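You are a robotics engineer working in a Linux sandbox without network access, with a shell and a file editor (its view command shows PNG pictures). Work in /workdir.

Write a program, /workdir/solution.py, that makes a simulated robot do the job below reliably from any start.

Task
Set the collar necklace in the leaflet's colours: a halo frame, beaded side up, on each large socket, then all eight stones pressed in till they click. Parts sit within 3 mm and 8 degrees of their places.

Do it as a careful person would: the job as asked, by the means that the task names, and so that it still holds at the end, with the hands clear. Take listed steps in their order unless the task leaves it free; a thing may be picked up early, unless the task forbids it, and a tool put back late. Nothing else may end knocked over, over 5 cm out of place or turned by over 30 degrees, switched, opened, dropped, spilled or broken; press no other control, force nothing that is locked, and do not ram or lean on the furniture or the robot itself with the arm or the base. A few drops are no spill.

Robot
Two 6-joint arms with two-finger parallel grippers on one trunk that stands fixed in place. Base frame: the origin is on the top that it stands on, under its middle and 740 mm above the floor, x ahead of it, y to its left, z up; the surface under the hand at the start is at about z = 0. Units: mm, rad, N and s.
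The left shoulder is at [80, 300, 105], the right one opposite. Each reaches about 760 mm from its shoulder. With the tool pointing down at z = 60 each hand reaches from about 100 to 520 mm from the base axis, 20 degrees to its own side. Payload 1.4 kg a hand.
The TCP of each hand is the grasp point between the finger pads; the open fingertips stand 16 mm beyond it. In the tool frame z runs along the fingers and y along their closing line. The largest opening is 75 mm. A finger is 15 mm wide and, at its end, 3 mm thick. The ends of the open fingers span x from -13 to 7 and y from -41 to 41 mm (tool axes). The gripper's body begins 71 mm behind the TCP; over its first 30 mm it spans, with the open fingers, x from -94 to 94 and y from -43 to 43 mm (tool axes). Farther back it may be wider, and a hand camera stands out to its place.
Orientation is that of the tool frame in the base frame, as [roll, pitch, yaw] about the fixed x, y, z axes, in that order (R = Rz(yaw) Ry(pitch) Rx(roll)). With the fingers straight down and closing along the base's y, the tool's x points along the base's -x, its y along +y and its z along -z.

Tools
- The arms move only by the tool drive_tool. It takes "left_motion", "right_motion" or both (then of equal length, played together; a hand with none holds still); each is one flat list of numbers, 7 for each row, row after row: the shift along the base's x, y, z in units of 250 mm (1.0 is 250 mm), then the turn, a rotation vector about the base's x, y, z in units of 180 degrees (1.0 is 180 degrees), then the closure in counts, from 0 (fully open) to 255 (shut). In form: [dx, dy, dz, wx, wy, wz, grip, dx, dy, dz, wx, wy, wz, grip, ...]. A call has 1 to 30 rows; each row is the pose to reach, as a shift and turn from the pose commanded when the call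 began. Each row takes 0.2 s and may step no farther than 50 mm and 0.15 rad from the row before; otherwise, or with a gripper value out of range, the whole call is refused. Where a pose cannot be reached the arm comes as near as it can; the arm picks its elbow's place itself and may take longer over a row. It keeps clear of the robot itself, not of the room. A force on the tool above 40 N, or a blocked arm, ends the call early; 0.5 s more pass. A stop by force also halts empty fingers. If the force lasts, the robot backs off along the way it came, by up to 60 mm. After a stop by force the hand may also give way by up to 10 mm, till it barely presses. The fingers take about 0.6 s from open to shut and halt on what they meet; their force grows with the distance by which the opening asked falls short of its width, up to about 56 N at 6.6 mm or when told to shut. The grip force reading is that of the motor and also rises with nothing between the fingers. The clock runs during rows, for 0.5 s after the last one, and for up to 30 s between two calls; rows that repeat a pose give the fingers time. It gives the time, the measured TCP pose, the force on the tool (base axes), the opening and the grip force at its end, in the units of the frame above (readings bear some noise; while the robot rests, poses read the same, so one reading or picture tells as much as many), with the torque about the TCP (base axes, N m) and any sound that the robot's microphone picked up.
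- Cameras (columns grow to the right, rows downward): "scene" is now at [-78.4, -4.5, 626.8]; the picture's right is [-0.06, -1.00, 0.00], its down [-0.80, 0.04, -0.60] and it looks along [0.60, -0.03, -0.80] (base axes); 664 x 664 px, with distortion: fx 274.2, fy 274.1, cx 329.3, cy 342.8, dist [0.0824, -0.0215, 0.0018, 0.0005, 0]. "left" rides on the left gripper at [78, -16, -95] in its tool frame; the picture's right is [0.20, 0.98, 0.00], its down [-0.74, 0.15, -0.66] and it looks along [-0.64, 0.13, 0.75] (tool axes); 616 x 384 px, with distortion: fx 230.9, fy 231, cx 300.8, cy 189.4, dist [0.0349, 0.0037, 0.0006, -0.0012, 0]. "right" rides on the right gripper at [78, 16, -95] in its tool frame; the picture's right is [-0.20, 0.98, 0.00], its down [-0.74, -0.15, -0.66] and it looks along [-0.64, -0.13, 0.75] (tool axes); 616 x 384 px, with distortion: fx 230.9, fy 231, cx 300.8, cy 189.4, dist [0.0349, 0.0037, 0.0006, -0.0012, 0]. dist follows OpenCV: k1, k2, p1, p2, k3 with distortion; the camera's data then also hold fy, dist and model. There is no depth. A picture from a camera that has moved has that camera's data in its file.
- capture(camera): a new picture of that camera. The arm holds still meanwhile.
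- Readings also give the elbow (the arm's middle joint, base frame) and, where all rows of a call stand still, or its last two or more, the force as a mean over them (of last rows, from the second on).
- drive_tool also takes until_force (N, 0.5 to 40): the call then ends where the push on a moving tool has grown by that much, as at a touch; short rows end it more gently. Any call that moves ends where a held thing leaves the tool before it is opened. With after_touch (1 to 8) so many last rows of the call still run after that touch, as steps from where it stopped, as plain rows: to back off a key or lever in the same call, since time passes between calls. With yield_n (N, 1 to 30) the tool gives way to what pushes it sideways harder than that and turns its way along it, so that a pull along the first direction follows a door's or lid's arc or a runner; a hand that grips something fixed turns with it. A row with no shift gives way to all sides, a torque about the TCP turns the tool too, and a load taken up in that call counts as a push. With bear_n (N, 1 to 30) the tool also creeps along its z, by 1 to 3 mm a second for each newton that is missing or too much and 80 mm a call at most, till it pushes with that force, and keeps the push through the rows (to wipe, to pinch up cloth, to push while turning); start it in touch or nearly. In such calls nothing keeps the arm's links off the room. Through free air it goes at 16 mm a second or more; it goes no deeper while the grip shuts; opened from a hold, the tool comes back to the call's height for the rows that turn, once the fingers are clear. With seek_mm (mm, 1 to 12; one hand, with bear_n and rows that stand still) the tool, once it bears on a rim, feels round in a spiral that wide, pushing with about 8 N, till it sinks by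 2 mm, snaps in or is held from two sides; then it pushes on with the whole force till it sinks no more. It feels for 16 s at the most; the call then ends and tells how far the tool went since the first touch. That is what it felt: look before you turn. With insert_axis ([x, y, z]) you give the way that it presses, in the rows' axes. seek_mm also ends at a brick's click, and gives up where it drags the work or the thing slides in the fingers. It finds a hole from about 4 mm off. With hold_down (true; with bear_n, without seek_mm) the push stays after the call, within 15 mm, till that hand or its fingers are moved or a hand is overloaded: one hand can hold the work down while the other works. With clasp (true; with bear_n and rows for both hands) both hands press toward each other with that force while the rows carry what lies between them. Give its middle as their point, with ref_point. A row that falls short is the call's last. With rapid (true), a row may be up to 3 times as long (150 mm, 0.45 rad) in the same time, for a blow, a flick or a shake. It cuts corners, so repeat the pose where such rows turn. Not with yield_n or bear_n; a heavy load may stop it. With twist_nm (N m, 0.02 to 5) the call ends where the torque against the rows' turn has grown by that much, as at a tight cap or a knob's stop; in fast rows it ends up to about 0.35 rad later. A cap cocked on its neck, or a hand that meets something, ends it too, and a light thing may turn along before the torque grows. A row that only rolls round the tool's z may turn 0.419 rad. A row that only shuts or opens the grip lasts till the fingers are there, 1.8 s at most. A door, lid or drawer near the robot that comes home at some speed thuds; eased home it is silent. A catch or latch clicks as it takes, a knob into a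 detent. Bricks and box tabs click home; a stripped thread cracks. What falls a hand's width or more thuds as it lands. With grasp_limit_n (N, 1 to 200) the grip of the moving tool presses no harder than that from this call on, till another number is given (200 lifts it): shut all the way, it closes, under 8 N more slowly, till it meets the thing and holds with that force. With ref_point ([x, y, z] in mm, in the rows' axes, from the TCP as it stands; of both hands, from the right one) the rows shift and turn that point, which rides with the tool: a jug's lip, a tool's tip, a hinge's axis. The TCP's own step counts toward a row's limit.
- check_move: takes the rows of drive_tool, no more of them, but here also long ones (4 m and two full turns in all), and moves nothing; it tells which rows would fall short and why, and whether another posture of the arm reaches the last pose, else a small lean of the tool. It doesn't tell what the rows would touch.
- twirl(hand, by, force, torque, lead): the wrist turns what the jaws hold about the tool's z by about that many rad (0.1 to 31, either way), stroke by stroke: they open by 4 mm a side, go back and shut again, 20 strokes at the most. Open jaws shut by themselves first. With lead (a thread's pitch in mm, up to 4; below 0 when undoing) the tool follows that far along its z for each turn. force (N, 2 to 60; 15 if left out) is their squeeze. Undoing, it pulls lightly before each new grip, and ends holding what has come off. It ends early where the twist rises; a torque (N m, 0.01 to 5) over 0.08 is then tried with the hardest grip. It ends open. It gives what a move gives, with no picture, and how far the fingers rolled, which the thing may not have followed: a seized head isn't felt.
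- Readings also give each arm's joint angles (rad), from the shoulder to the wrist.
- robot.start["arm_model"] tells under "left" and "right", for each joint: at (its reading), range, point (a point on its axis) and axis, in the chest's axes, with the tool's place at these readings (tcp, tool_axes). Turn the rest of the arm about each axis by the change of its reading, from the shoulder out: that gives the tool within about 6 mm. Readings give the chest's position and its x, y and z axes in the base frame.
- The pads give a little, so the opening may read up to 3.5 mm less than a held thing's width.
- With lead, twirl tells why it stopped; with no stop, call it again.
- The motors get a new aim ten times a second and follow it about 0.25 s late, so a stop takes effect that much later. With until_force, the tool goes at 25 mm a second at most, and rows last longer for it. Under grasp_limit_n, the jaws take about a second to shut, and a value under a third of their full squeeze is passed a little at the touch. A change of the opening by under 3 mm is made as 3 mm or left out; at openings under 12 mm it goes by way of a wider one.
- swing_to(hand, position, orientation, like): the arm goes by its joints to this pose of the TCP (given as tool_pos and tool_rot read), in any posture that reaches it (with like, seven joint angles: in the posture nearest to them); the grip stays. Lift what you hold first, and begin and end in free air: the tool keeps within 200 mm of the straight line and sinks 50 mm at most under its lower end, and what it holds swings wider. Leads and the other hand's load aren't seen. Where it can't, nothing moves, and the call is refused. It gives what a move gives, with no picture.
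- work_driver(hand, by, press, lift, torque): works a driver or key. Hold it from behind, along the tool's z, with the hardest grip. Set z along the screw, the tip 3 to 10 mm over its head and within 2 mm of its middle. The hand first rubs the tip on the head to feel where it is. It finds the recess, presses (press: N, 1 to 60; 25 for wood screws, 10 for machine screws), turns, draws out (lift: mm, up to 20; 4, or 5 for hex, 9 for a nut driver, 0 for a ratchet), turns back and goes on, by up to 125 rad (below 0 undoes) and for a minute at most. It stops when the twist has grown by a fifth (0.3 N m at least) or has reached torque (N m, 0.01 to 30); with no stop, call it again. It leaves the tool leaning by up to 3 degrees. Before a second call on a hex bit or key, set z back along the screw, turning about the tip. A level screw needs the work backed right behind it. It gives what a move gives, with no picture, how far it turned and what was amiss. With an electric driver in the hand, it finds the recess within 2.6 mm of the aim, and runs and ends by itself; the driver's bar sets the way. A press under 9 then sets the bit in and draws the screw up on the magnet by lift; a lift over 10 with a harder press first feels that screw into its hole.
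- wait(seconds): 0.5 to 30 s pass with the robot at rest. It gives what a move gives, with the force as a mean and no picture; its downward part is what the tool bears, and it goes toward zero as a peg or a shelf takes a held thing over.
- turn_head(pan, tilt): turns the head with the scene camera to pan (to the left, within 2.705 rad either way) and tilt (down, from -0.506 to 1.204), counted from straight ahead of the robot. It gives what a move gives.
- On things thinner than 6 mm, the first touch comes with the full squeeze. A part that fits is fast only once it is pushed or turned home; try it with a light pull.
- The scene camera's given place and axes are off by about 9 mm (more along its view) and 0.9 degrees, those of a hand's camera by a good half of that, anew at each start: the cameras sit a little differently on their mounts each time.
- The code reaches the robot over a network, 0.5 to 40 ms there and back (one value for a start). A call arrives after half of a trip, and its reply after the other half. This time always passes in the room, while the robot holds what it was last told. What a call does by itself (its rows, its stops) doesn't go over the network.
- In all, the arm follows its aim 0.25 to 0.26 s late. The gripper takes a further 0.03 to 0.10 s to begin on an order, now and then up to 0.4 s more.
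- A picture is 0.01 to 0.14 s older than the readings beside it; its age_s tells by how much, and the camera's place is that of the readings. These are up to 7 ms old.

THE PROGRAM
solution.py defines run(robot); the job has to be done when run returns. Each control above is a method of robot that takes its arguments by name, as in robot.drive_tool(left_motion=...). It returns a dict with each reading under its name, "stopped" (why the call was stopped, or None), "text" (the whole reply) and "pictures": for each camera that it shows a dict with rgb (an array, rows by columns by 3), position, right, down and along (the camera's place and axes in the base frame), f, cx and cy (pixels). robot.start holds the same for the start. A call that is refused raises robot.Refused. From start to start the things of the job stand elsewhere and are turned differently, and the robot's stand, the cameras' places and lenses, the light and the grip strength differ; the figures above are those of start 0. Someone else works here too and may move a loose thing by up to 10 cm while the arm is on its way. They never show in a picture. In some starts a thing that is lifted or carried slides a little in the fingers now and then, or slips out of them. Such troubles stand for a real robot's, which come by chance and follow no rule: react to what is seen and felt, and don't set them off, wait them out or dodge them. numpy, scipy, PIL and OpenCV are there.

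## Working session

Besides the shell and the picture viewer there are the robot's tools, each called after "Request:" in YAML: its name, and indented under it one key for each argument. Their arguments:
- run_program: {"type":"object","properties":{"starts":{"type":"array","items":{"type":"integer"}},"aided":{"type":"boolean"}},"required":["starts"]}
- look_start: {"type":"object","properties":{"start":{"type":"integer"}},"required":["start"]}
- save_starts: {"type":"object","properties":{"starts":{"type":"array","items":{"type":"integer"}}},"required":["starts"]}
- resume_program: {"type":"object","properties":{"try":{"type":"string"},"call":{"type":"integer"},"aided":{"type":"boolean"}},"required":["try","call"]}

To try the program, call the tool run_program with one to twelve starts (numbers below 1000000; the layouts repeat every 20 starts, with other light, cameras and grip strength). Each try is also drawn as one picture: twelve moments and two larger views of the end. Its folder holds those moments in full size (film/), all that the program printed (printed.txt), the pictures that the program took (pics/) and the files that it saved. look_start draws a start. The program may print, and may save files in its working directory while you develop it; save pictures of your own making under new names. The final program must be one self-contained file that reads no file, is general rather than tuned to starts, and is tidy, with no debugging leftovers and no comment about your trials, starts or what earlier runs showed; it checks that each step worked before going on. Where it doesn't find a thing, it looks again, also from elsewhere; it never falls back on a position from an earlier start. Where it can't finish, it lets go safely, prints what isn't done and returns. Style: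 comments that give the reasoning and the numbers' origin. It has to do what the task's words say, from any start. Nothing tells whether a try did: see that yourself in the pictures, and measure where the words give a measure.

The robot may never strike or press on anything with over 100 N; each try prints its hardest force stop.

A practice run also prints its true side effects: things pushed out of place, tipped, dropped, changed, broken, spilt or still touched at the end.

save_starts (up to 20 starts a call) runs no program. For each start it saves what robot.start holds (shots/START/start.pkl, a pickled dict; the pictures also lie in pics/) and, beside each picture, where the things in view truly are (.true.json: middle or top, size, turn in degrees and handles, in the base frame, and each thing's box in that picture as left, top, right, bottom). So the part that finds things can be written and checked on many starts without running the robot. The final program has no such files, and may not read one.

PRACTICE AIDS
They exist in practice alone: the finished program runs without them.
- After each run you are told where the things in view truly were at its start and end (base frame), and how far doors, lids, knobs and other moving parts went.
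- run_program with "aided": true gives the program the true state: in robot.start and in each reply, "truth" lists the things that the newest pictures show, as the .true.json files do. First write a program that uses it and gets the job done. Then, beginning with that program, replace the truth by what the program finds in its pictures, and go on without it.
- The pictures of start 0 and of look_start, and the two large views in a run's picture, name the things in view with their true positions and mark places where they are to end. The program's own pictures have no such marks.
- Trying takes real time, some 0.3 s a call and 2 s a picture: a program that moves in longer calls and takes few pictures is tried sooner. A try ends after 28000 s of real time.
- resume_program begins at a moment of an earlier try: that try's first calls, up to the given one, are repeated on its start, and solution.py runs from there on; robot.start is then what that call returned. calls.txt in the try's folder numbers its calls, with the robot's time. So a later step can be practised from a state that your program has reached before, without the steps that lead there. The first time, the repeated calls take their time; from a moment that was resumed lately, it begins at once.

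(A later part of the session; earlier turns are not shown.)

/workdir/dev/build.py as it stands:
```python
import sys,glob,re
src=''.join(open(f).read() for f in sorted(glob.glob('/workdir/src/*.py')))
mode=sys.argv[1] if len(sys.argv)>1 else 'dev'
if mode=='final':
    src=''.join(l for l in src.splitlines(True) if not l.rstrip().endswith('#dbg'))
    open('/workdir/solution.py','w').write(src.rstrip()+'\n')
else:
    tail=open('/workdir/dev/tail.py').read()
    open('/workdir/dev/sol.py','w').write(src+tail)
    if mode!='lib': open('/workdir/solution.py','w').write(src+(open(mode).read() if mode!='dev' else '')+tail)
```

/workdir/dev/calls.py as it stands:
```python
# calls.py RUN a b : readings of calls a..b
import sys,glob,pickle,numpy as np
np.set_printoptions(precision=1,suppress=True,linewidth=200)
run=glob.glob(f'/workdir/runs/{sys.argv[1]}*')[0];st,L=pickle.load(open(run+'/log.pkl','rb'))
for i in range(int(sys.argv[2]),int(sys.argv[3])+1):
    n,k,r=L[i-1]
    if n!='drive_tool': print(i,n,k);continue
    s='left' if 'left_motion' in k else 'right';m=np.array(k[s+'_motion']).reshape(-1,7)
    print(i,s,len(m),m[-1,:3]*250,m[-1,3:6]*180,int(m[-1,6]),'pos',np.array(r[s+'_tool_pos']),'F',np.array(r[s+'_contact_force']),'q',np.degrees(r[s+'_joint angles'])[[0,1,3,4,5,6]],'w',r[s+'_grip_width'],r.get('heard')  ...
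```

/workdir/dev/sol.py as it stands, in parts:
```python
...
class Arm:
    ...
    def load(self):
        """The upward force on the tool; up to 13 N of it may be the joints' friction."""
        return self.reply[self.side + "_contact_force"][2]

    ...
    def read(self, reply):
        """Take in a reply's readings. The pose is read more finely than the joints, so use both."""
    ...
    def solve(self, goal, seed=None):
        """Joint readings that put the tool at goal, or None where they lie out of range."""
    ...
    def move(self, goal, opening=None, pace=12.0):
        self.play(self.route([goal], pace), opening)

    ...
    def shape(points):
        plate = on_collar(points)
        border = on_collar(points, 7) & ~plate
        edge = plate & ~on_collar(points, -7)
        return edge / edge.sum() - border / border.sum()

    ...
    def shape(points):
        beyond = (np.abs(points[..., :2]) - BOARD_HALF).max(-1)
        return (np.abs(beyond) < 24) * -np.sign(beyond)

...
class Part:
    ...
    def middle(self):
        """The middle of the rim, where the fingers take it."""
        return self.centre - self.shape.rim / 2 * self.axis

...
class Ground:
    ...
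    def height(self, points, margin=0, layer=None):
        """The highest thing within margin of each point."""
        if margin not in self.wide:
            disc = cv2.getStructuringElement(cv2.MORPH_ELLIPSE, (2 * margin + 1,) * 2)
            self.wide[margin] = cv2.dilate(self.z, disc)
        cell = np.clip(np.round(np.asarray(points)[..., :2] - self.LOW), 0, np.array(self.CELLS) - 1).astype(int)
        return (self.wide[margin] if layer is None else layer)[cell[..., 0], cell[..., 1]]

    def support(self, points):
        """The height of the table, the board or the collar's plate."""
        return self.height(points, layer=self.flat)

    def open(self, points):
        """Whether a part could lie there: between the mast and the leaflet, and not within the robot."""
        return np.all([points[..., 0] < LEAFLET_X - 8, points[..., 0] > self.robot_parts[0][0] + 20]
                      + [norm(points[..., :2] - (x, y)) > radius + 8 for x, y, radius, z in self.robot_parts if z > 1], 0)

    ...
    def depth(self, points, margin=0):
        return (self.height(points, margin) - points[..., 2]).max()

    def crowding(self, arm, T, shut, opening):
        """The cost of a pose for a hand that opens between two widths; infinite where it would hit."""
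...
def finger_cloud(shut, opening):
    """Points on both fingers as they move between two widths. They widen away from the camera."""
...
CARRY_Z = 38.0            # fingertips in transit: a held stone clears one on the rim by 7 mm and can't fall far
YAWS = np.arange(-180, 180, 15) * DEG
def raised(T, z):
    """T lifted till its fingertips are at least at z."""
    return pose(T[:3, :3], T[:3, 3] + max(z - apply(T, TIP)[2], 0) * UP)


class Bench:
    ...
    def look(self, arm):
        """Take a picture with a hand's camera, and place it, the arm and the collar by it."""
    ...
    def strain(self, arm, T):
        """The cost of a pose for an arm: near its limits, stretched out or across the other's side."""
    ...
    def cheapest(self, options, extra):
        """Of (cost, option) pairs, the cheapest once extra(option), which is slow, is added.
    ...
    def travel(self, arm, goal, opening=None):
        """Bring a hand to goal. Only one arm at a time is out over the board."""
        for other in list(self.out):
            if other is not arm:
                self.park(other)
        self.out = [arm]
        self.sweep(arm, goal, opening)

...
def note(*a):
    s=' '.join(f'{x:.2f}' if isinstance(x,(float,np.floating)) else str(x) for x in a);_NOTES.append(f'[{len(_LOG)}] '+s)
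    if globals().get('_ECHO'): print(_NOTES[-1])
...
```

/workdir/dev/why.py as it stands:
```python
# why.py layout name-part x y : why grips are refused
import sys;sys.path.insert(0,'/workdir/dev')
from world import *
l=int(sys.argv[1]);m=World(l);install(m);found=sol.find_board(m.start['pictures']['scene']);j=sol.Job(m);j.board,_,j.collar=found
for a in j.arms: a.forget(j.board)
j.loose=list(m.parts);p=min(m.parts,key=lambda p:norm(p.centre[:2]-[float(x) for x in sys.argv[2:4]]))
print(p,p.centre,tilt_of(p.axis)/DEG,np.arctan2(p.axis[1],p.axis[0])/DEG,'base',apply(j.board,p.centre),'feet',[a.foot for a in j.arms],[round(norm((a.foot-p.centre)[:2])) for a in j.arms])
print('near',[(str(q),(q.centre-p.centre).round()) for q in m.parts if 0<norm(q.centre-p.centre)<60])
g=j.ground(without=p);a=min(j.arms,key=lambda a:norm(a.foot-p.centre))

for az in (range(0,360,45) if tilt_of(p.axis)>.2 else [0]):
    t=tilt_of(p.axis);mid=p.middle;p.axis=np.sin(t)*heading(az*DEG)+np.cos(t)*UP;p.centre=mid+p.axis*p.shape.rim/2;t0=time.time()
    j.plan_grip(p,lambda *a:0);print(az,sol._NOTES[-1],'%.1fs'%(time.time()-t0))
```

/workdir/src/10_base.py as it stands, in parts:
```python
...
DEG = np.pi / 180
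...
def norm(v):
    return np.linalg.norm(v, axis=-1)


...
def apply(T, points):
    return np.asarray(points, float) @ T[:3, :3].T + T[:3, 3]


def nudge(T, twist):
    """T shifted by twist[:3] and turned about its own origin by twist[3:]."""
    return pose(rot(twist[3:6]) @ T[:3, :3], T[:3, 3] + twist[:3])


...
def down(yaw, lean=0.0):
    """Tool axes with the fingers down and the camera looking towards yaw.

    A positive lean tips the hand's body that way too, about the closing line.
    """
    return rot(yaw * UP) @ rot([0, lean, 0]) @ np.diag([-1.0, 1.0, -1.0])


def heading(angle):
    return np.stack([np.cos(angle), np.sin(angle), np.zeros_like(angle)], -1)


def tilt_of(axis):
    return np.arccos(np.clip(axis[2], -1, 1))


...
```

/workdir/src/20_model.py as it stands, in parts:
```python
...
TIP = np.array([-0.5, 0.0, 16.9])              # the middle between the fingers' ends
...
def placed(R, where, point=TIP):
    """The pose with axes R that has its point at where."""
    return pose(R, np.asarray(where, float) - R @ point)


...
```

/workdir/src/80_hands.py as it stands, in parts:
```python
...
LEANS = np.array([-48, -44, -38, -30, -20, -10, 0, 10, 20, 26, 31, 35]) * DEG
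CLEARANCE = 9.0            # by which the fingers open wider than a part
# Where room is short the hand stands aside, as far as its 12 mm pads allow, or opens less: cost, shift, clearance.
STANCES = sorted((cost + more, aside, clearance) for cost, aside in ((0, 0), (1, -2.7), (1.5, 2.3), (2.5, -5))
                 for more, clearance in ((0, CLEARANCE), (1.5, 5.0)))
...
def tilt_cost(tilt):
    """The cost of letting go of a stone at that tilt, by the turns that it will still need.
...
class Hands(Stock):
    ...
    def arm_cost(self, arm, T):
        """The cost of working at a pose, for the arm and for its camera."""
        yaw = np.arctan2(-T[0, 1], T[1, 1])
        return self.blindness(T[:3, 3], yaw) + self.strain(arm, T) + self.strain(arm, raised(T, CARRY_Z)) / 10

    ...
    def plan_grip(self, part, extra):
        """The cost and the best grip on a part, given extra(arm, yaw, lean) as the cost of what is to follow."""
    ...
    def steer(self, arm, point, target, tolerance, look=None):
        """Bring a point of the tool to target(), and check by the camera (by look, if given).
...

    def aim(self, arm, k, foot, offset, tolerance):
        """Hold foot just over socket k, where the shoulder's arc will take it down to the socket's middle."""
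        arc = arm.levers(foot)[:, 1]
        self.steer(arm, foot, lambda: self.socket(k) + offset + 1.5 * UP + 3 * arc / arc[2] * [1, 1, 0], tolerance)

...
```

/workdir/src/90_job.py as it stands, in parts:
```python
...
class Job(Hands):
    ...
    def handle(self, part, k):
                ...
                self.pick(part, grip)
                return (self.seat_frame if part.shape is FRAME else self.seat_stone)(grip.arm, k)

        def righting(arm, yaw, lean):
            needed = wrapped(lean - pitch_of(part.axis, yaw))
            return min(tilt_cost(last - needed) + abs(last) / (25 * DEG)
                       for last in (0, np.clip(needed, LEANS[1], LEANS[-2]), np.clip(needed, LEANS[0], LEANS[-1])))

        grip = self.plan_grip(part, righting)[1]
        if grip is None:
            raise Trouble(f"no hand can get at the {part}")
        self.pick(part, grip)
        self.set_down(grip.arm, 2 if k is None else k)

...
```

```bash
cd /workdir; python3 - <<'E'
def sub(f,a,b,n=1):
    s=open(f).read();assert s.count(a)>=1,(f,a);assert n==0 or s.count(a)==n,(f,a,s.count(a));open(f,'w').write(s.replace(a,b))
f='src/80_hands.py'
sub(f,'''    def aim(self''','''    def plan_shove(self, part):
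        """An arm with the first and last pose of a push that takes a part to where that arm has more room."""
        around, ground, options = self.ground(), self.ground(without=part), []
        floor, radius = ground.support(part.middle), part.shape.radius
        for way in heading(YAWS):
            track = part.middle + np.outer(np.arange(5, 61, 5), way)
            if ground.height(track, int(radius) - 1).max() > floor + 1:
                continue
            for arm, yaw, lean, back in product(self.arms, YAWS, LEANS[4:-2], (radius + 10, radius + 17)):
                first, last = (placed(down(yaw, lean), np.r_[point[:2], floor + 2 + 6 * abs(np.sin(lean))])
                               for point in (part.middle - back * way, track[-3]))
                # The fingers' sloping far edge would pinch the part against the ground.
                cost = abs(norm(track[-1] - arm.foot) - 300) / 20 + abs(lean) / (20 * DEG) + 2 * max(way @ heading(yaw), 0)
                options.append((cost + back / 10, (arm, first, last)))

        def room(option):
            arm, first, last = option
            cost = around.crowding(arm, first, 0, 0) + ground.crowding(arm, last, 0, 0)
            return cost if np.isinf(cost) else cost + self.arm_cost(arm, first) + self.strain(arm, last)

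        return self.cheapest(options, room)[1]

    def shove(self, part, arm, first, last):
        """Push a part along with the shut fingertips. It may roll, so it has to be looked for afterwards."""
        self.tag = 'shove'  #dbg
        note('shove',arm.side,apply(first,TIP),apply(last,TIP),first[:3,2])  #dbg
        self.travel(arm, raised(first, part.top + 8), 0)
        self.look(arm)
        self.steer(arm, TIP, lambda: apply(raised(first, part.top + 4), TIP), (1.5, 1.5, 3))
        self.steer(arm, TIP, lambda: apply(first, TIP), (2, 2, 0.8))
        self.loose.remove(part)
        self.last_seen = apply(last, TIP)
        arm.move(last, pace=4)
        arm.move(raised(arm.tool, CARRY_Z), pace=6)

    def aim(self''')
f='src/90_job.py'
sub(f,'''        grip = self.plan_grip(part, righting)[1]
        if grip is None:
''','''        cost, grip = self.plan_grip(part, righting)
        # Wedged between a wall and the arm's own foot, a part has to be pushed into the open first.
        push = cost > 15 + tilt_cost(tilt_of(part.axis)) / 2 and self.plan_shove(part)
        if push:
            return self.shove(part, *push)
        if grip is None:
''')
s=open('dev/why.py').read();open('dev/why.py','w').write(s+'''
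t0=time.time();o=j.plan_shove(p);print(o and (o[0].side,apply(o[1],TIP),apply(o[2],TIP),-o[1][:3,0],o[1][:3,2]),time.time()-t0)
''')
E
python3 dev/build.py dev; cd dev; python3 why.py 17 -154 -103 | tail -1;  python3 why.py 16 -156 -92 | tail -1; (OMP_NUM_THREADS=1 python3 world.py 15 > /tmp/w1.txt 2>&1 &) ; OMP_NUM_THREADS=1 python3 world.py 16; sleep 10; cat /tmp/w1.txt; grep -h "grip\|down" /tmp/notes15.txt /tmp/notes16.txt | grep -A1 -B0 "overturned\|, -[34][0-9],\|, 3[0-9],"| cut -c1-110 | head -30
```

```text
None 0.9422974586486816
('right', array([-156.  , -112.1 ,    4.05]), array([-156.  ,  -42.  ,    4.05]), array([ 0.91, -0.24,  0.34]), array([ 0.33, -0.09, -0.94])) 2.2776589393615723
16 calls 634 cpu 66 5 8 restages 5 grip costs 14. 11. 1.0 0.9 0.5 0.4 0.5 2.4 0.7 0.3 0.5 0.5 0.9 6.5 0.3 6.5 1.8 0.0 | 
15 calls 576 cpu 64 5 8 restages 3 grip costs 0.4 12. 0.1 0.6 1.0 0.6 0.5 0.2 5.4 0.2 0.2 0.3 0.0 0.5 0.8 0.0 | 
[0] grip overturned large stone 12.43 ('left', -85, -38, 1.2, 2.6, 9)
[0] down [-100.   80.    8.] 11.54 123.33 92.33
[0] grip gold frame 0.16 ('left', -40, 0, 1.2, 2.0, 9)
[0] frame down 0 0 [-0.48  0.43 -3.9 ]
--
[0] grip teal large stone 0.25 ('left', -45, 0, 1.2, 1.4, 9)
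[0] stud down 0 0 [-0.26  0.22 -2.57]
[0] grip pink large stone 5.40 ('left', 30, -48, 1.2, 2.3, 9)
[0] down [-100.   80.    8.] 6.15 41.97 10.97
--
[0] grip teal large stone 0.03 ('right', 35, 0, 1.2, 1.4, 9)
[0] stud down 4 0 [-0.4  -0.12 -2.56]
--
[0] grip white mini stone 0.05 ('right', 35, 0, 1.2, 1.4, 9)
[0] stud down 7 0 [-0.36 -0.29 -2.58]
[0] grip overturned mini stone 14.30 ('right', -50, 31, -1.5, 2.8, 9)
[0] down [ 10. -10.   8.] 12.08 -140.84 96.84
[0] grip overturned mini stone 11.26 ('right', -20, -48, 1.2, 2.6, 9)
[0] down [ -60. -100.    8.] 9.98 123.03 92.03
[0] grip gold frame 1.04 ('right', -40, 0, 1.2, 2.0, 9)
[0] frame down 0 0 [-0.61 -0.43 -3.84]
--
[0] grip red mini stone 6.59 ('right', 90, -48, 1.2, 2.3, 9)
[0] down [-90. 100.   8.] 4.12 41.93 6.93
--
[0] grip white mini stone 6.59 ('right', -30, 10, 1.2, 2.8, 9)
[0] down [ 10. -10.   8.] 6.02 -79.85 35.85
```

```bash
cd /workdir/dev; cat > /tmp/t.py <<'E'
import sys;sys.argv=['w','17','-154','-103']
src=open('/workdir/dev/why.py').read();exec(src[:src.index('for az in')])
A=j.ground()
for back in (13,):
  print('yaw ',' '.join(f'{x/DEG:4.0f}' for x in LEANS[3:]))
  for yaw in YAWS:
    row=[]
    for lean in LEANS[3:]:
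        T=placed(down(yaw,lean),np.r_[p.middle[0]-2,p.middle[1]-back,2+6*abs(np.sin(lean))]);q=a.solve(T)
        st=j.strain(a,T);st2=j.strain(a,raised(T,CARRY_Z));cr=A.crowding(a,T,0,0)
        row.append(f'{cr+st:4.1f}' if np.isfinite(cr+st+st2) else ('B' if A.depth(apply(T,a.body),6)>-3 else '.')+('F' if A.depth(apply(T,finger_cloud(0,0)))>1.2 else '.')+('S' if np.isinf(st) else '.')+('s' if np.isinf(st2) else '.'))
    print(f'{yaw/DEG:4.0f}',' '.join(row))
E
python3 /tmp/t.py
```

```text
red mini stone [-153.99 -103.74    7.29] 35.0 128.07454836407712 base [ 119.83 -215.65    7.29] feet [array([-208.91,  412.34,    0.  ]), array([-214.38, -187.63,    0.  ])] [519, 103]
near []
yaw   -30  -20  -10    0   10   20   26   31   35
-180 BFSs BFSs BFSs BFS. BFS. BFS. BFS. BFS. BFS.
-165 BFSs BFSs BFSs BFSs BFS. BFSs BFSs BFSs BFSs
-150 BFSs BFSs BFSs BFSs BFSs BFSs BFSs BFSs BFSs
-135 BFSs BFSs BFSs BFSs BFSs BFSs BFSs BFSs BFSs
-120 BFSs BFSs BFSs BFSs BFSs BFSs BFSs BFSs BFSs
-105 BFSs BFSs BFSs BFSs BFSs BFSs BFSs BFSs BFSs
 -90 BFSs BFSs BFSs BFS. BFS. BFS. BFSs BFSs BFSs
 -75 BFSs BFSs BFSs BFS. BFS. BFS. BFS. BFS. BFS.
 -60 BFSs BFSs BF.. BFS. BFS. BFS. BFS. BF.. BF..
 -45 B.Ss B... B... BF.. BF.. BF.. BF.. BF.. BF..
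 -30 B.Ss B... B... BF.. BF.. BF.. .F.. BF.. BF..
 -15 B.S. B.S. B... BF.. BF.. .F.. .F.. BF.. BF..
   0 BFS. B.S. B... BF.. .F.. .F.. .F.. BF.. BF..
  15 BFS. B.S. B... BF.. BF.. .F.. .F.. .F.. BF..
  30 BFS. B.S. B... BF.. BF.. BF.. .F.. BF.. BF..
  45 BFS. B.S. BF.. BF.. BF.. BF.. BF.. BF.. BF..
  60 BFS. B.S. BF.. BF.. BF.. BF.. BF.. BF.. BF..
  75 BFS. B.S. BF.. BF.. BF.. BF.. BF.. BF.. BF..
  90 BFS. B.S. BF.. BF.. BF.. BF.. BF.. BF.. BF..
 105 B.S. B.S. BF.. BF.. BF.. BF.. BF.. BF.. BF..
 120 B... B.S. BF.. BF.. BF.. BF.. BF.. .F.. .F..
 135 BFSs B... B... B... B... B... B...  8.2  8.1
 150 BFSs BF.. B... B.S. B.S. B... B... B... B...
 165 BFSs BFSs B... B.S. B.S. B.S. B.S. B.S. B.S.
```

```bash
cd /workdir; python3 - <<'E'
f='src/80_hands.py';s=open(f).read();i,j=s.index("    def plan_shove("),s.index("    def aim(self")
s=s[:i]+'''    def plan_rake(self, part):
        """An arm with the first and last pose of a push that takes a part to where that arm has more room.

        One pad of the wide open hand does it, so the hand itself is over the part's goal from the start.
        """
        ground, options = self.ground(without=part), []
        floor, radius = ground.support(part.middle), part.shape.radius
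        for yaw, side in product(np.arange(-180, 180, 5) * DEG, (1, -1)):
            way = side * heading(yaw + np.pi / 2)
            if ground.height(part.middle + np.outer(np.arange(5, 51, 5), way), int(radius) - 1).max() > floor + 1:
                continue
            for arm, lean, (cost, aside, _) in product(self.arms, LEANS[2:-1], STANCES):
                tip = np.r_[(part.middle + (RAKE / 2 - radius - 5) * way)[:2], floor + 2.5 + 6 * abs(np.sin(lean))]
                first = placed(down(yaw, lean), tip, TIP + [1.7 + aside, 0, 0])
                cost += abs(norm(part.middle + 40 * way - arm.foot) - 300) / 20 + abs(lean) / (20 * DEG)
                options.append((cost, (arm, first, nudge(first, np.r_[45 * way, 0, 0, 0]))))

        def room(option):
            arm, first, last = option
            cost = sum(ground.crowding(arm, T, RAKE, RAKE) for T in (first, (first + last) / 2, last)) / 2
            return cost if np.isinf(cost) else cost + self.arm_cost(arm, first) + self.strain(arm, last)

        return self.cheapest(options, room)[1]

    def rake(self, part, arm, first, last):
        """Push a part along. It may roll, so it has to be looked for afterwards."""
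        self.tag = 'rake'  #dbg
        note('rake',arm.side,apply(first,TIP),apply(last,TIP),first[:3,2])  #dbg
        self.travel(arm, raised(first, part.top + 10), RAKE)
        self.steer(arm, TIP, lambda: apply(raised(first, part.top + 6), TIP), (1.2, 1.2, 3))
        self.steer(arm, TIP, lambda: apply(first, TIP), (1.2, 2, 0.8))
        self.loose.remove(part)
        self.last_seen = apply(last, TIP)
        arm.move(last, pace=4)
        arm.move(raised(arm.tool, CARRY_Z), pace=6)

'''+s[j:]
s=s.replace("# Where room is short","RAKE = 66.0                # the opening for pushing a part along with one finger\n# Where room is short")
open(f,'w').write(s)
for f in('src/90_job.py','dev/why.py'):
    s=open(f).read().replace('shove','rake');open(f,'w').write(s)
E
python3 dev/build.py dev; cd dev; python3 why.py 17 -154 -103 | tail -1;  python3 why.py 16 -156 -92 | tail -1;python3 why.py 18 -150 210 | tail -1
```

```text
('right', array([-158.27,  -83.71,    2.97]), array([-162.19,  -38.88,    2.97]), array([0.98, 0.09, 0.17]), array([ 0.17,  0.02, -0.98])) 1.3880951404571533
('right', array([-154.4 ,  -74.1 ,    5.13]), array([-154.4 ,  -29.1 ,    5.13]), array([ 0.94, -0.  ,  0.34]), array([ 0.34,  0.  , -0.94])) 1.3214831352233887
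None 2.1545374393463135
```

```bash
cd /workdir; python3 - <<'E'
def sub(f,a,b,n=1):
    s=open(f).read();assert s.count(a)>=1,(f,a);assert n==0 or s.count(a)==n,(f,a,s.count(a));open(f,'w').write(s.replace(a,b))
f='src/80_hands.py'
sub(f,'''        for yaw, side in product(''','''        margin = max(m for m in range(int(radius)) if ground.height(part.middle, m) <= floor + 1 or m == 0)
        for yaw, side in product(''')
sub(f,"way), int(radius) - 1).max()","way), margin).max()")
E
python3 dev/build.py dev; cd dev; python3 why.py 18 -150 210 | tail -1
```

```text
('left', array([-151.87,  191.06,    5.  ]), array([-151.87,  146.06,    5.  ]), array([ 0.87, -0.  ,  0.5 ]), array([ 0.5 ,  0.  , -0.87])) 3.1474709510803223
```

Request:
run_program:
  starts: [216,217,218,212,215]
  aided: true

```text
start 216: the program ran to its end; ended at 1782 s after 1245 calls; force stops 0; side effects: none; picture: runs/019_start216/film.png
truly, at the start (base frame, mm): gold halo frame middle [387.0, -17.0, 17.0], turned -90.0 degrees; black halo frame middle [387.0, 39.0, 17.0], turned -90.0 degrees; gold halo frame middle [387.0, -343.0, 17.0], turned -90.0 degrees; black halo frame middle [387.0, -287.0, 17.0], turned -90.0 degrees; gold halo frame middle [331.0, 39.0, 17.0], turned -90.0 degrees; teal snap stone middle [476.0, -286.0, 15.0], turned -8.0 degrees; pink snap stone middle [444.0, -22.0, 15.0], turned -151.0 degrees; purple snap stone middle [427.0, -236.0, 15.0], turned -18.0 degrees; pink snap stone middle [274.0, -37.0, 15.0], turned 178.0 degrees; teal snap stone middle [211.0, -244.0, 7.0], turned -71.0 degrees; white mini snap middle [260.0, -117.0, 14.0], turned -112.0 degrees; red mini snap middle [305.0, -31.0, 14.0], turned -115.0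 degrees; white mini snap middle [495.0, -117.0, 14.0], turned -63.0 degrees; necklace project board middle [367.0, -152.0, 9.0], turned -90.0 degrees; collar necklace middle [363.0, -152.0, 11.0], turned -90.0 degrees; necklace leaflet middle [637.0, -152.0, 133.0], turned -90.0 degrees
truly, at the end (base frame, mm): gold halo frame middle [315.0, -154.0, 12.0], turned -7.0 degrees; black halo frame middle [324.0, -116.0, 12.0], turned 16.0 degrees; gold halo frame middle [349.0, -221.0, 12.0], turned -68.0 degrees; black halo frame middle [324.0, -191.0, 12.0], turned -67.0 degrees; gold halo frame middle [349.0, -87.0, 12.0], turned -2.0 degrees; teal snap stone middle [349.0, -221.0, 17.0], turned -87.0 degrees; pink snap stone middle [324.0, -116.0, 17.0], turned -31.0 degrees; purple snap stone middle [315.0, -153.0, 17.0], turned -37.0 degrees; pink snap stone middle [324.0, -191.0, 17.0], turned 157.0 degrees; teal snap stone middle [350.0, -86.0, 17.0], turned -102.0 degrees; white mini snap middle [287.0, -115.0, 16.0], turned -140.0 degrees; red mini snap middle [280.0, -153.0, 16.0], turned -86.0 degrees; white mini snap middle [286.0, -192.0, 16.0], turned 58.0 degrees; collar necklace middle [364.0, -154.0, 11.0], turned -90.0 degrees; necklace project board middle [367.0, -152.0, 9.0], turned -90.0 degrees; necklace leaflet middle [637.0, -152.0, 133.0], turned -90.0 degrees
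Setback: the left hand stays 1.5 mm off its aim.
Setback: the left hand stays 3.4 mm off its aim.
Setback: the right hand stays 1.2 mm off its aim.
Setback: the black frame doesn't lie on socket 2.
All five frames are laid and all eight stones have clicked.
calls 1245 real s 1478 cpu 171

start 217: the program ran to its end; ended at 1864 s after 1240 calls; force stops 0; side effects: none; picture: runs/019_start217/film.png
truly, at the start (base frame, mm): gold halo frame middle [287.0, 33.0, 17.0], turned -90.0 degrees; black halo frame middle [287.0, 89.0, 17.0], turned -90.0 degrees; gold halo frame middle [287.0, -293.0, 17.0], turned -90.0 degrees; black halo frame middle [287.0, -237.0, 17.0], turned -90.0 degrees; gold halo frame middle [231.0, 89.0, 17.0], turned -90.0 degrees; teal snap stone middle [337.0, -302.0, 15.0], turned 149.0 degrees; pink snap stone middle [269.0, -22.0, 15.0], turned 65.0 degrees; purple snap stone middle [410.0, -64.0, 19.0], turned 59.0 degrees; pink snap stone middle [131.0, -101.0, 15.0], turned -96.0 degrees; teal snap stone middle [197.0, -130.0, 17.0], turned 40.0 degrees; white mini snap middle [217.0, -83.0, 15.0], turned 120.0 degrees; red mini snap middle [114.0, -207.0, 5.0], turned 65.0 degrees; white mini snap middle [291.0, -149.0, 14.0], turned 31.0 degrees; necklace leaflet middle [537.0, -102.0, 133.0], turned -90.0 degrees; necklace project board middle [267.0, -102.0, 9.0], turned -90.0 degrees; collar necklace middle [263.0, -102.0, 11.0], turned -90.0 degrees
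truly, at the end (base frame, mm): gold halo frame middle [218.0, -101.0, 12.0], turned -93.0 degrees; black halo frame middle [228.0, -63.0, 12.0], turned -127.0 degrees; gold halo frame middle [250.0, -168.0, 12.0], turned -128.0 degrees; black halo frame middle [226.0, -139.0, 12.0], turned -65.0 degrees; gold halo frame middle [254.0, -34.0, 12.0], turned -92.0 degrees; teal snap stone middle [251.0, -169.0, 17.0], turned 146.0 degrees; pink snap stone middle [226.0, -139.0, 17.0], turned 105.0 degrees; purple snap stone middle [218.0, -101.0, 17.0], turned -41.0 degrees; pink snap stone middle [228.0, -63.0, 17.0], turned -72.0 degrees; teal snap stone middle [253.0, -34.0, 17.0], turned -11.0 degrees; white mini snap middle [190.0, -62.0, 16.0], turned 38.0 degrees; red mini snap middle [112.0, -208.0, 5.0], turned 79.0 degrees; white mini snap middle [189.0, -139.0, 16.0], turned 81.0 degrees; collar necklace middle [267.0, -102.0, 11.0], turned -91.0 degrees; necklace project board middle [269.0, -103.0, 9.0], turned -90.0 degrees; necklace leaflet middle [537.0, -102.0, 133.0], turned -90.0 degrees
Setback: the right hand stays 1.5 mm off its aim.
Setback: the right hand stays 30.1 mm off its aim.
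Setback: the right hand stays 15.6 mm off its aim.
Setback: the right hand stays 11.3 mm off its aim.
Setback: the right hand stays 117.0 mm off its aim.
Setback: the right hand stays 27.4 mm off its aim.
Setback: the red mini stone isn't where it was.
Setback: the right hand stays 38.0 mm off its aim.
Setback: the right hand can't reach where it should go.
Setback: the right hand stays 9.0 mm off its aim.
Setback: the right hand stays 19.1 mm off its aim.
Setback: the red mini stone isn't where it was.
Setback: the right hand meets something 27.2 mm over its aim.
Setback: the right hand was stopped: stopped in row 27 (right hand): the arm was blocked; the commanded pose is now the measured one.
Not done: the stone in socket 7.
calls 1240 real s 1358 cpu 196

start 218: the program ran to its end; ended at 1549 s after 1079 calls; force stops 0; side effects: none; picture: runs/019_start218/film.png
truly, at the start (base frame, mm): gold halo frame middle [387.0, 83.0, 17.0], turned -90.0 degrees; black halo frame middle [387.0, 139.0, 17.0], turned -90.0 degrees; gold halo frame middle [387.0, -243.0, 17.0], turned -90.0 degrees; black halo frame middle [387.0, -187.0, 17.0], turned -90.0 degrees; gold halo frame middle [331.0, 139.0, 17.0], turned -90.0 degrees; teal snap stone middle [428.0, -98.0, 16.0], turned -177.0 degrees; pink snap stone middle [473.0, -125.0, 15.0], turned -71.0 degrees; purple snap stone middle [392.0, -1.0, 15.0], turned 125.0 degrees; pink snap stone middle [216.0, 157.0, 9.0], turned 88.0 degrees; teal snap stone middle [307.0, -18.0, 17.0], turned 168.0 degrees; white mini snap middle [318.0, 230.0, 6.0], turned -168.0 degrees; red mini snap middle [162.0, -237.0, 6.0], turned 30.0 degrees; white mini snap middle [451.0, -4.0, 14.0],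 turned -29.0 degrees; necklace project board middle [367.0, -52.0, 9.0], turned -90.0 degrees; collar necklace middle [363.0, -52.0, 11.0], turned -90.0 degrees; necklace leaflet middle [637.0, -52.0, 133.0], turned -90.0 degrees
truly, at the end (base frame, mm): gold halo frame middle [311.0, -50.0, 12.0], turned -86.0 degrees; black halo frame middle [320.0, -14.0, 12.0], turned -90.0 degrees; gold halo frame middle [345.0, -118.0, 12.0], turned -150.0 degrees; black halo frame middle [320.0, -89.0, 12.0], turned -92.0 degrees; gold halo frame middle [345.0, 16.0, 12.0], turned -90.0 degrees; teal snap stone middle [345.0, 16.0, 17.0], turned 62.0 degrees; pink snap stone middle [320.0, -89.0, 17.0], turned -141.0 degrees; purple snap stone middle [311.0, -51.0, 17.0], turned -149.0 degrees; pink snap stone middle [320.0, -13.0, 17.0], turned 63.0 degrees; teal snap stone middle [346.0, -118.0, 17.0], turned 153.0 degrees; white mini snap middle [283.0, -13.0, 16.0], turned 176.0 degrees; red mini snap middle [276.0, -51.0, 16.0], turned 20.0 degrees; white mini snap middle [283.0, -89.0, 16.0], turned 78.0 degrees; collar necklace middle [360.0, -51.0, 11.0], turned -90.0 degrees; necklace project board middle [367.0, -52.0, 9.0], turned -90.0 degrees
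Setback: the red mini stone isn't where it was.
Setback: the right hand stays 1.8 mm off its aim.
Setback: the red mini stone isn't where it was.
All five frames are laid and all eight stones have clicked.
calls 1079 real s 1220 cpu 187

start 212: the program ran to its end; ended at 1174 s after 892 calls; force stops 0; side effects: none; picture: runs/019_start212/film.png
truly, at the start (base frame, mm): gold halo frame middle [337.0, 83.0, 17.0], turned -90.0 degrees; black halo frame middle [337.0, 139.0, 17.0], turned -90.0 degrees; gold halo frame middle [337.0, -243.0, 17.0], turned -90.0 degrees; black halo frame middle [337.0, -187.0, 17.0], turned -90.0 degrees; gold halo frame middle [281.0, 139.0, 17.0], turned -90.0 degrees; teal snap stone middle [330.0, 2.0, 15.0], turned -177.0 degrees; pink snap stone middle [399.0, -6.0, 15.0], turned -179.0 degrees; purple snap stone middle [387.0, -259.0, 15.0], turned -148.0 degrees; pink snap stone middle [205.0, -235.0, 15.0], turned -5.0 degrees; teal snap stone middle [91.0, 89.0, 7.0], turned -160.0 degrees; white mini snap middle [186.0, 109.0, 13.0], turned 167.0 degrees; red mini snap middle [157.0, -243.0, 6.0], turned -4.0 degrees; white mini snap middle [357.0, -102.0, 14.0], turned -39.0 degrees; necklace project board middle [317.0, -52.0, 9.0], turned -90.0 degrees; collar necklace middle [313.0, -52.0, 11.0], turned -90.0 degrees; necklace leaflet middle [587.0, -52.0, 133.0], turned -90.0 degrees
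truly, at the end (base frame, mm): gold halo frame middle [265.0, -52.0, 12.0], turned -69.0 degrees; black halo frame middle [274.0, -14.0, 12.0], turned -36.0 degrees; gold halo frame middle [300.0, -119.0, 12.0], turned -157.0 degrees; black halo frame middle [275.0, -89.0, 12.0], turned -87.0 degrees; gold halo frame middle [299.0, 16.0, 12.0], turned -77.0 degrees; teal snap stone middle [300.0, -119.0, 17.0], turned -161.0 degrees; pink snap stone middle [274.0, -14.0, 17.0], turned 176.0 degrees; purple snap stone middle [265.0, -52.0, 17.0], turned 166.0 degrees; pink snap stone middle [275.0, -89.0, 17.0], turned -3.0 degrees; teal snap stone middle [299.0, 16.0, 17.0], turned -140.0 degrees; white mini snap middle [236.0, -13.0, 16.0], turned 117.0 degrees; red mini snap middle [230.0, -52.0, 16.0], turned 11.0 degrees; white mini snap middle [237.0, -90.0, 16.0], turned -44.0 degrees; collar necklace middle [314.0, -51.0, 11.0], turned -90.0 degrees; necklace project board middle [317.0, -52.0, 9.0], turned -90.0 degrees; necklace leaflet middle [587.0, -52.0, 133.0], turned -90.0 degrees
Setback: the purple large stone isn't where it was.
All five frames are laid and all eight stones have clicked.
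calls 892 real s 1040 cpu 141

start 215: the program ran to its end; ended at 1357 s after 1051 calls; force stops 0; side effects: none; picture: runs/019_start215/film.png
truly, at the start (base frame, mm): gold halo frame middle [387.0, 83.0, 17.0], turned -90.0 degrees; black halo frame middle [387.0, 139.0, 17.0], turned -90.0 degrees; gold halo frame middle [387.0, -243.0, 17.0], turned -90.0 degrees; black halo frame middle [387.0, -187.0, 17.0], turned -90.0 degrees; gold halo frame middle [331.0, 139.0, 17.0], turned -90.0 degrees; teal snap stone middle [345.0, 1.0, 17.0], turned 5.0 degrees; pink snap stone middle [393.0, -17.0, 15.0], turned 7.0 degrees; purple snap stone middle [387.0, -136.0, 15.0], turned 169.0 degrees; pink snap stone middle [192.0, -3.0, 7.0], turned -157.0 degrees; teal snap stone middle [321.0, 235.0, 7.0], turned 27.0 degrees; white mini snap middle [297.0, -122.0, 14.0], turned -67.0 degrees; red mini snap middle [151.0, -143.0, 6.0], turned 65.0 degrees; white mini snap middle [430.0, -113.0, 14.0], turned -116.0 degrees; necklace project board middle [367.0, -52.0, 9.0], turned -90.0 degrees; collar necklace middle [363.0, -52.0, 11.0], turned -90.0 degrees; necklace leaflet middle [637.0, -52.0, 133.0], turned -90.0 degrees
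truly, at the end (base frame, mm): gold halo frame middle [321.0, -48.0, 12.0], turned -92.0 degrees; black halo frame middle [331.0, -11.0, 12.0], turned -98.0 degrees; gold halo frame middle [352.0, -117.0, 12.0], turned -159.0 degrees; black halo frame middle [328.0, -87.0, 12.0], turned -93.0 degrees; gold halo frame middle [358.0, 17.0, 12.0], turned -93.0 degrees; teal snap stone middle [352.0, -117.0, 17.0], turned 15.0 degrees; pink snap stone middle [331.0, -11.0, 17.0], turned -11.0 degrees; purple snap stone middle [321.0, -48.0, 17.0], turned 168.0 degrees; pink snap stone middle [328.0, -87.0, 17.0], turned 100.0 degrees; teal snap stone middle [358.0, 17.0, 17.0], turned 30.0 degrees; white mini snap middle [294.0, -9.0, 16.0], turned -79.0 degrees; red mini snap middle [286.0, -47.0, 16.0], turned 21.0 degrees; white mini snap middle [290.0, -86.0, 16.0], turned 139.0 degrees; collar necklace middle [369.0, -51.0, 11.0], turned -92.0 degrees; necklace project board middle [367.0, -52.0, 9.0], turned -90.0 degrees
Setback: the left hand stays 1.9 mm off its aim.
Setback: the right hand stays 1.3 mm off its aim.
All five frames are laid and all eight stones have clicked.
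calls 1051 real s 1194 cpu 138
```

```bash
cd /workdir; python3 dev/brief.py 019_start216;python3 dev/brief.py 019_start217 | tail -16 | cut -c1-260; grep -h "rake\|blocked\|check\|eased" runs/019_start217/notes.txt | head -40 | cut -c1-150 | grep -v "eased" 
```

```text
## 019_start216

69 overturnedM [-62.01 121.29 11.04] 171.00 -> None g12.96(left,-80,-44,1.2,2.5,9) !!102 the left hand stays 1.5 mm off its aim
112 overturnedM [-107.7 34.56 11.04] 171.00 -> None g12.85(left,20,-48,1.2,2.6,9) !!143 the left hand stays 3.4 mm off its aim
151 overturnedM [-61.76 120.26 11.04] 171.00 -> None g13.72(left,30,-48,1.2,2.5,9) h[3.14 0.02 14.84] SL169[1.89, 0.13] SET [-120. 140. 8.] 13.46 125.33 94.33 SL172[0.65, 0.02]
188 overturnedM [-107.48 34.17 11.04] 171.00 -> None g14.07(right,65,-44,1.2,2.5,9) !!219 the right hand stays 1.2 mm off its aim
233 overturnedM [-106.95 34.61 11.04] 171.00 -> None g14.20(right,-60,31,-1.5,2.8,9) h[-3.13 -0.8 15.76] SET [-60. 90. 8.] 13.70 -140.10 96.10 SL262[-1.61, -0.2]
276 gold frame [-36.19 191.03 17.5] 0.00 -> 0 g1.28(right,-55,0,1.2,2.0,9) h[0.28 0.11 13.88] SL291[-0.53, 0.55] SL294[0.48, -0.6] SL309[-1.15, -0.05] f309[0.8 0.09 -3.2]
314 black frame [22.63 191.63 10.45] 2.13 -> 1 g2.20(right,-55,0,1.2,1.5,9) h[1.48 -0.11 14.66] f343[-0.88 -0.56 -3.85] !!348 the black frame doesn't lie on socket 2
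388 black frame [-47.45 34.06 14.56] 9.24 -> None g0.73(right,25,0,1.2,2.0,9) h[1.32 0.04 13.63] SET [-70. -90. 8.] 2.41 9.28 9.28
418 black frame [-58.18 -82.67 10.4] 0.00 -> 1 g1.46(right,20,0,1.2,1.4,9) h[-0.2 0.27 14.64] SL435[0.64, 0.04] SL444[-0.67, 0.16] f444[1.26 0.09 -0.41] SL450[0.75, -0.26] f450[-1.36 -0.46 -3.84]
455 gold frame [19.89 135.15 17.5] 0.00 -> 2 g0.92(right,-25,0,1.2,2.0,9) h[0.62 0.41 14.06] SL470[-1.2, -0.28] SL473[0.9, -0.09] SL479[0.12, -0.58] f479[0.16 -0.41 -3.06]
484 black frame [19.98 -135.1 17.5] 0.00 -> 3 g0.78(right,50,0,1.2,2.0,9) h[0.31 0.04 13.49] f525[-1.81 -0.77 -1.35] f534[0.32 -0.03 -2.25]
539 gold frame [20.18 -191.34 17.5] 0.00 -> 4 g1.03(right,70,0,1.2,2.0,9) h[-1.81 -0.28 13.6] SL559[1.1, 0.12] SL574[-1.26, -0.02] f574[-0.6 0.09 -1.92]
586 tealL [-156.37 -92.11 8.9] 0.00 -> 0 g2.95(right,0,0,-1.5,1.9,9) h[-3.12 -0.05 12.68] s618[-0.18 -0.07 -3.62] SNAP18
631 pinkL [77.25 130.11 16.9] 0.00 -> 1 g1.71(right,-75,0,1.2,1.4,9) h[1.08 0.13 12.64] SL657[0.1, -0.69] SL663[-0.3, 0.81] s674[-0.76 -0.16 -2.4] SNAP18
688 purpleL [59.94 -84.06 16.9] 0.00 -> 2 g0.41(right,65,0,1.2,1.4,9) h[1.08 0. 13.83] s731[-0.52 -0.74 -2.55] SNAP18
745 pinkL [-93.18 114.95 16.9] 0.00 -> 3 g1.00(right,50,0,1.2,1.4,9) h[0.38 0.4 13.83] s792[-0.46 0.01 -3.19] SNAP12
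805 tealL [108.75 -134.29 16.9] 0.00 -> 4 g0.98(right,80,0,1.2,1.4,9) h[1.35 0.03 14.11] s845[0.07 -0.24 -3.12] SNAP18
859 whiteM [-63.27 91.96 15.7] 84.97 -> 5 g6.55(right,10,0,1.2,2.8,9) h[-0.67 0.24 13.94] SET [-60. 100. 8.] 7.02 -84.82 40.82
894 whiteM [-63.79 100.88 16.31] 30.31 -> 5 g1.72(right,-25,0,1.2,2.1,9) h[0.48 0.13 13.17] SL910[-4.05, -0.24] SET [-90. 90. 8.] 1.80 -30.11 0.00
928 whiteM [-96.21 90.12 16.75] 0.00 -> 5 g0.90(right,-20,0,1.2,1.4,9) h[1.04 0.51 13.62] s960[0.15 0.79 -2.87] SNAP18
973 redM [-120.97 139.1 15.53] 92.85 -> 6 g7.70(right,60,-48,1.2,2.4,9) h[2.36 0.26 12.82] SL996[1.29, -0.11] SET [-70. -90. 8.] 5.24 45.28 35.28 SL999[-0.6, 0.02]
1014 redM [-71.06 -92.17 16.43] 28.49 -> 6 g1.76(right,25,0,1.2,2.1,9) h[2.37 0.32 13.56] SET [-80. -90. 8.] 2.19 28.51 0.00
1055 redM [-81.14 -88.76 16.27] 29.19 -> 6 g2.17(right,90,20,1.2,1.6,9) h[0.38 0.3 13.44] SET [-70. 90. 8.] 1.12 -8.98 0.00
1086 redM [-66.54 89.25 16.39] 29.71 -> 6 g1.70(right,35,0,1.2,2.1,9) h[0.32 -0.02 12.13] SET [-70. 100. 8.] 2.11 -29.66 0.00
1131 whiteM [128.86 33.98 16.75] 0.00 -> 7 g1.67(right,-90,0,1.2,1.4,9) h[-0.02 -0.51 13.23] s1161[0.42 0.7 -3.85] SNAP12
1174 redM [-69.69 98.25 17.27] 7.43 -> 6 g1.03(right,-15,0,1.2,1.6,9) h[2.27 0.02 13.46] s1214[0.24 -0.06 -2.01] t1230[0.75 0.25 -0.16] SNAP12
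604 tealL [69.99 -200.22 16.9] 0.00 -> 4 g0.75(right,45,0,1.2,1.4,9) h[0.9 0.25 12.95] s641[-0.18 -0.32 -3.26] SNAP18
655 whiteM [61.46 0.02 16.75] 0.00 -> 5 g0.50(right,40,0,1.2,1.4,9) h[2.24 -0.28 12.31] SL702[0.38, -0.63] s702[-0.58 -0.79 -1.22] !!727 the right hand stays 1.5 mm off its aim SET [10. 0. 8.] 0.52 0.22 0.00
747 whiteM [11.16 -1.78 16.37] 7.60 -> 5 g0.91(right,105,0,1.2,1.6,9) h[0.23 0.45 13.33] SL779[-0.83, -0.43] s795[1.25 1.02 -2.63] t817[-0.33 -0.04 0.06] SNAP18
828 redM [-154.7 -104.85 8.78] 24.26 -> 6 g8.05(right,170,10,3.5,1.3,9) !!855 the right hand stays 30.1 mm off its aim
862 redM [-154.63 -105.03 8.66] 21.79 -> 6 g8.50(right,-10,-20,-1.4,1.8,9) !!889 the right hand stays 15.6 mm off its aim
897 redM [-154.19 -104.24 8.41] 32.77 -> 6 g11.94(right,160,31,3.5,1.0,5) !!925 the right hand stays 11.3 mm off its aim
934 redM [-154.56 -104.11 7.97] 35.00 -> 6 g13.45(right,170,0,3.5,1.7,9) !!961 the right hand stays 117.0 mm off its aim
969 whiteM [23.98 -47.56 16.75] 0.00 -> 7 g0.99(right,10,0,1.2,1.4,9) h[-0.07 -0.05 13.15] s1010[-0.06 0.23 -2.79] SNAP18
1024 redM [-154.26 -104.15 8.82] 28.63 -> 6 g15.70(right,160,35,3.5,1.2,5) !!1051 the right hand stays 27.4 mm off its aim
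1059 redM [-154.47 -104.94 8.75] 0.00 -> 6 g10.60(right,170,-10,3.5,1.2,9) g10.65(right,170,-20,3.5,1.4,9) !!1063 the red mini stone isn't where it was
1079 redM [-154.17 -104.74 8.75] 0.00 -> 6 g9.88(right,-5,0,-3.8,2.1,9) g9.19(right,-5,0,-3.8,2.1,9) !!1107 the right hand stays 38.0 mm off its aim
1115 redM [-154.48 -104.73 8.82] 23.49 -> 6 g11.52(right,-10,-30,-1.5,2.1,9) !!1129 the right hand can't reach where it should go
1137 redM [-154.65 -104.92 9.54] 22.72 -> 6 g11.57(right,0,10,-4.1,1.3,9) !!1165 the right hand stays 9.0 mm off its aim
1174 redM [-154.23 -104.23 9.06] 23.78 -> 6 g16.41(right,165,10,3.5,1.0,9) !!1201 the right hand stays 19.1 mm off its aim
1209 redM [-154.21 -104.17 8.75] 0.00 -> 6 g13.00(right,160,-10,3.5,1.2,5) g12.61(right,160,-10,3.5,1.2,5) !!1212 the red mini stone isn't where it was
1229 redM [-154.36 -104.22 7.96] 35.00 -> 6 g17.20(right,170,35,3.5,1.1,9) !!1234 the right hand meets something 27.2 mm over its aim !!1236 the right hand was stopped: stopped in row 27 (right hand): the arm was blocked; the commanded pose is now the measured
[1229] rake right [-155.16  -83.77    2.5 ] [-155.16  -38.77    2.5 ] [ 0.  0. -1.]
[1234] blocked 27.18 16.70
[1236] !!  the right hand was stopped: stopped in row 27 (right hand): the arm was blocked; the commanded pose is now the measured one
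```

```bash
cd /workdir; python3 dev/calls.py 019_start217 829 838 | cut -c1-230; python3 dev/calls.py 019_start217 863 869| cut -c1-230;  python3 dev/calls.py 019_start217 1230 1236| cut -c1-230; python3 - <<'E'
import pickle,glob
st,L=pickle.load(open(glob.glob('/workdir/runs/019_start217')[0]+'/log.pkl','rb'))
for i in (831,833,866,1233): print(i,L[i-1][2]['text'][:330].replace('\n',' '))
E
```

```text
829 right 11 [-12.7  -8.   -1.1] [ -9.2 -22.3  28.8] 180 pos [ 116.3 -197.9   54. ] F [ 2.9 -0.1  0.9] q [ 69.4 -32.4 142.8  69.2  81.8 -69.2] w 23.2  
830 right 10 [-10.9   6.9 -12.9] [  0.7 -11.7  21.1] 180 pos [ 111.4 -188.2   50. ] F [1.3 0.2 0.6] q [ 81.9 -33.8 144.9  66.3  88.  -68.6] w 23.2  
831 capture {'camera': 'right'}
832 right 7 [ -5.7  -8.9 -12.3] [ 1.   2.2 -1.6] 180 pos [ 115.6 -189.3   47.6] F [1.2 2.4 1.3] q [ 77.8 -34.2 145.5  65.8  86.4 -71.1] w 23.2  
833 right 6 [-14.4  -5.3  -6.5] [ 0.4  1.7 -0.1] 180 pos [ 110.6 -187.1   47.9] F [2.  0.9 1.2] q [ 79.6 -34.6 145.4  65.6  86.  -69.5] w 23.2  
834 right 6 [-4.4 -7.4 -6.3] [ 0.3  0.2 -0. ] 180 pos [ 113.4 -187.3   48.2] F [1.5 2.2 1.6] q [ 78.4 -35.2 145.7  65.4  86.  -70.5] w 23.2  
835 right 7 [-6.1 -9.2 -6.5] [-0.2  0.1  0.1] 180 pos [ 113.  -187.5   48.1] F [2.3 1.5 1.8] q [ 79.2 -35.3 145.8  65.4  86.5 -69.8] w 23.2  
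836 right 7 [-3.2 -6.  -6.1] [ 0.1 -0.9 -0.1] 180 pos [ 115.4 -189.    46.3] F [1.6 1.8 2.4] q [ 79.4 -35.8 146.5  64.9  87.5 -69.8] w 23.2  
837 right 7 [-7.2 -7.1 -5.9] [-0.2 -0.4  0.1] 180 pos [ 116.4 -189.1   46. ] F [0.9 1.1 0.8] q [ 79.6 -35.7 146.6  64.8  88.  -69.7] w 23.2  
838 right 7 [-7.5 -7.1 -5.8] [-0.2 -0.1  0. ] 180 pos [ 117.2 -189.1   46.5] F [1.1 0.2 1.1] q [ 79.8 -35.2 146.3  64.9  88.5 -69.1] w 23.2  
863 right 13 [-18.3  -1.9   1.6] [  1.6 -19.9 -25.7] 180 pos [ 110.7 -194.8   57.3] F [3.  0.5 1. ] q [ 58.1 -33.8 142.6  67.7  98.4  58.3] w 23.2  
864 right 8 [ -5.2   1.8 -14.1] [ 4.  -7.6 -9.3] 180 pos [ 108.1 -194.3   51.8] F [1.3 0.7 3.1] q [ 61.4 -36.3 144.7  67.1 100.7  65.1] w 23.2  
865 capture {'camera': 'right'}
866 right 5 [ -1.2   1.2 -12.6] [0.5 1.3 2.3] 180 pos [ 112.4 -192.4   44.6] F [-0.4  1.9 -0.4] q [ 59.6 -35.6 146.1  64.   99.9  61.4] w 23.2  
867 right 5 [-7.2 -1.2 -4. ] [ 0.8  0.8 -0.4] 180 pos [ 111.9 -192.4   44.6] F [1.1 2.1 1.5] q [ 59.8 -35.7 146.1  64.1  99.9  61.4] w 23.2  
868 right 5 [-5.3 -3.1 -4.2] [-0.1  0.3  0. ] 180 pos [ 112.9 -192.7   45.1] F [1.2 0.3 1. ] q [ 59.4 -35.9 146.1  64.1  99.9  61.2] w 23.2  
869 right 5 [-5.6 -3.2 -4.4] [-0.1  0.2  0.1] 180 pos [ 113.1 -193.6   45.4] F [1.9 0.7 2.1] q [ 59.6 -36.  146.1  64.2 100.3  61.2] w 23.2  
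1230 right 9 [-30.2  37.   -0.8] [-1.3  0.3 31.4] 31 pos [ 139.5 -204.3   57.6] F [2.6 2.2 3.5] q [ 69.1 -39.9 145.7  68.1  89.1 -76.2] w 65.6  
1231 right 10 [-18.8   2.5 -20.6] [-3.   0.7 14.2] 31 pos [ 126.8 -188.2   46. ] F [ 2.   7.2 11.9] q [ 80.5 -39.8 148.8  64.3  91.5 -78.2] w 64.8  
1232 right 7 [-20.7   1.1  -9.3] [ 1.8 -0.8 -5.3] 31 pos [ 126.4 -188.7   49.6] F [10.4  4.3 16.7] q [ 91.9 -41.1 150.3  63.2 100.7 -64.4] w 64.4  
1233 right 8 [-22.9  -0.9 -11.2] [ 0.6 -1.9 -0.9] 31 pos [ 122.1 -188.2   53.1] F [17.2  8.6 23.8] q [107.6 -39.1 151.9  63.7 111.8 -50. ] w 64.0  
1234 right 3 [ 6.3 -2.2  8.9] [ 0.3 -2.1  0.3] 31 pos [ 122.4 -187.5   56.2] F [10.5  9.6 16.7] q [108.2 -40.  151.7  64.1 112.5 -49.1] w 64.0  
1235 right 3 [0.2 0.7 3. ] [ 1.2 -0.3 -0.2] 31 pos [ 121.6 -187.2   57.9] F [13.8 10.2 13.3] q [109.1 -41.1 151.7  64.3 113.1 -48.1] w 64.0  
1236 right 30 [74.8 66.7 13.8] [  16.8   26.4 -128.5] 187 pos [ 159.  -239.3   30.1] F [ 1.1 -0.1  0.9] q [ 44.3 -27.7 146.9  58.2  91.2 -30.4] w 19.6  stopped in row 27 (right hand): the arm 
831 taken
833 time_s: 1157.0 left_tool_pos: [244.1, 332.0, 150.9] left_tool_rot: [-3.126, 0.517, -2.927] left_contact_force: [0.0, -0.1, 0.2] left_wrist_torque: [0.0, 0.01, -0.01] left_grip_width: 29.2 left_gripper_force: 0.2 left_joint angles: [-0.178, -0.639, 0.0, 2.19, 1.073, 1.573, 0.033] left_elbow: [-75.1, 276.0, 317.0] right_tool_pos: 
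866 time_s: 1211.3 left_tool_pos: [244.0, 331.9, 150.8] left_tool_rot: [-3.126, 0.517, -2.927] left_contact_force: [0.3, 0.3, 0.5] left_wrist_torque: [0.06, -0.01, -0.01] left_grip_width: 29.2 left_gripper_force: 0.1 left_joint angles: [-0.178, -0.639, 0.0, 2.19, 1.073, 1.573, 0.033] left_elbow: [-75.1, 276.0, 317.0] right_tool_pos:
1233 time_s: 1843.3 left_tool_pos: [244.0, 331.8, 150.8] left_tool_rot: [-3.124, 0.517, -2.927] left_contact_force: [-0.6, 0.6, 0.6] left_wrist_torque: [0.01, 0.02, 0.02] left_grip_width: 29.2 left_gripper_force: 0.1 left_joint angles: [-0.178, -0.639, 0.0, 2.19, 1.073, 1.573, 0.033] left_elbow: [-75.1, 276.0, 317.0] right_tool_pos: 
```

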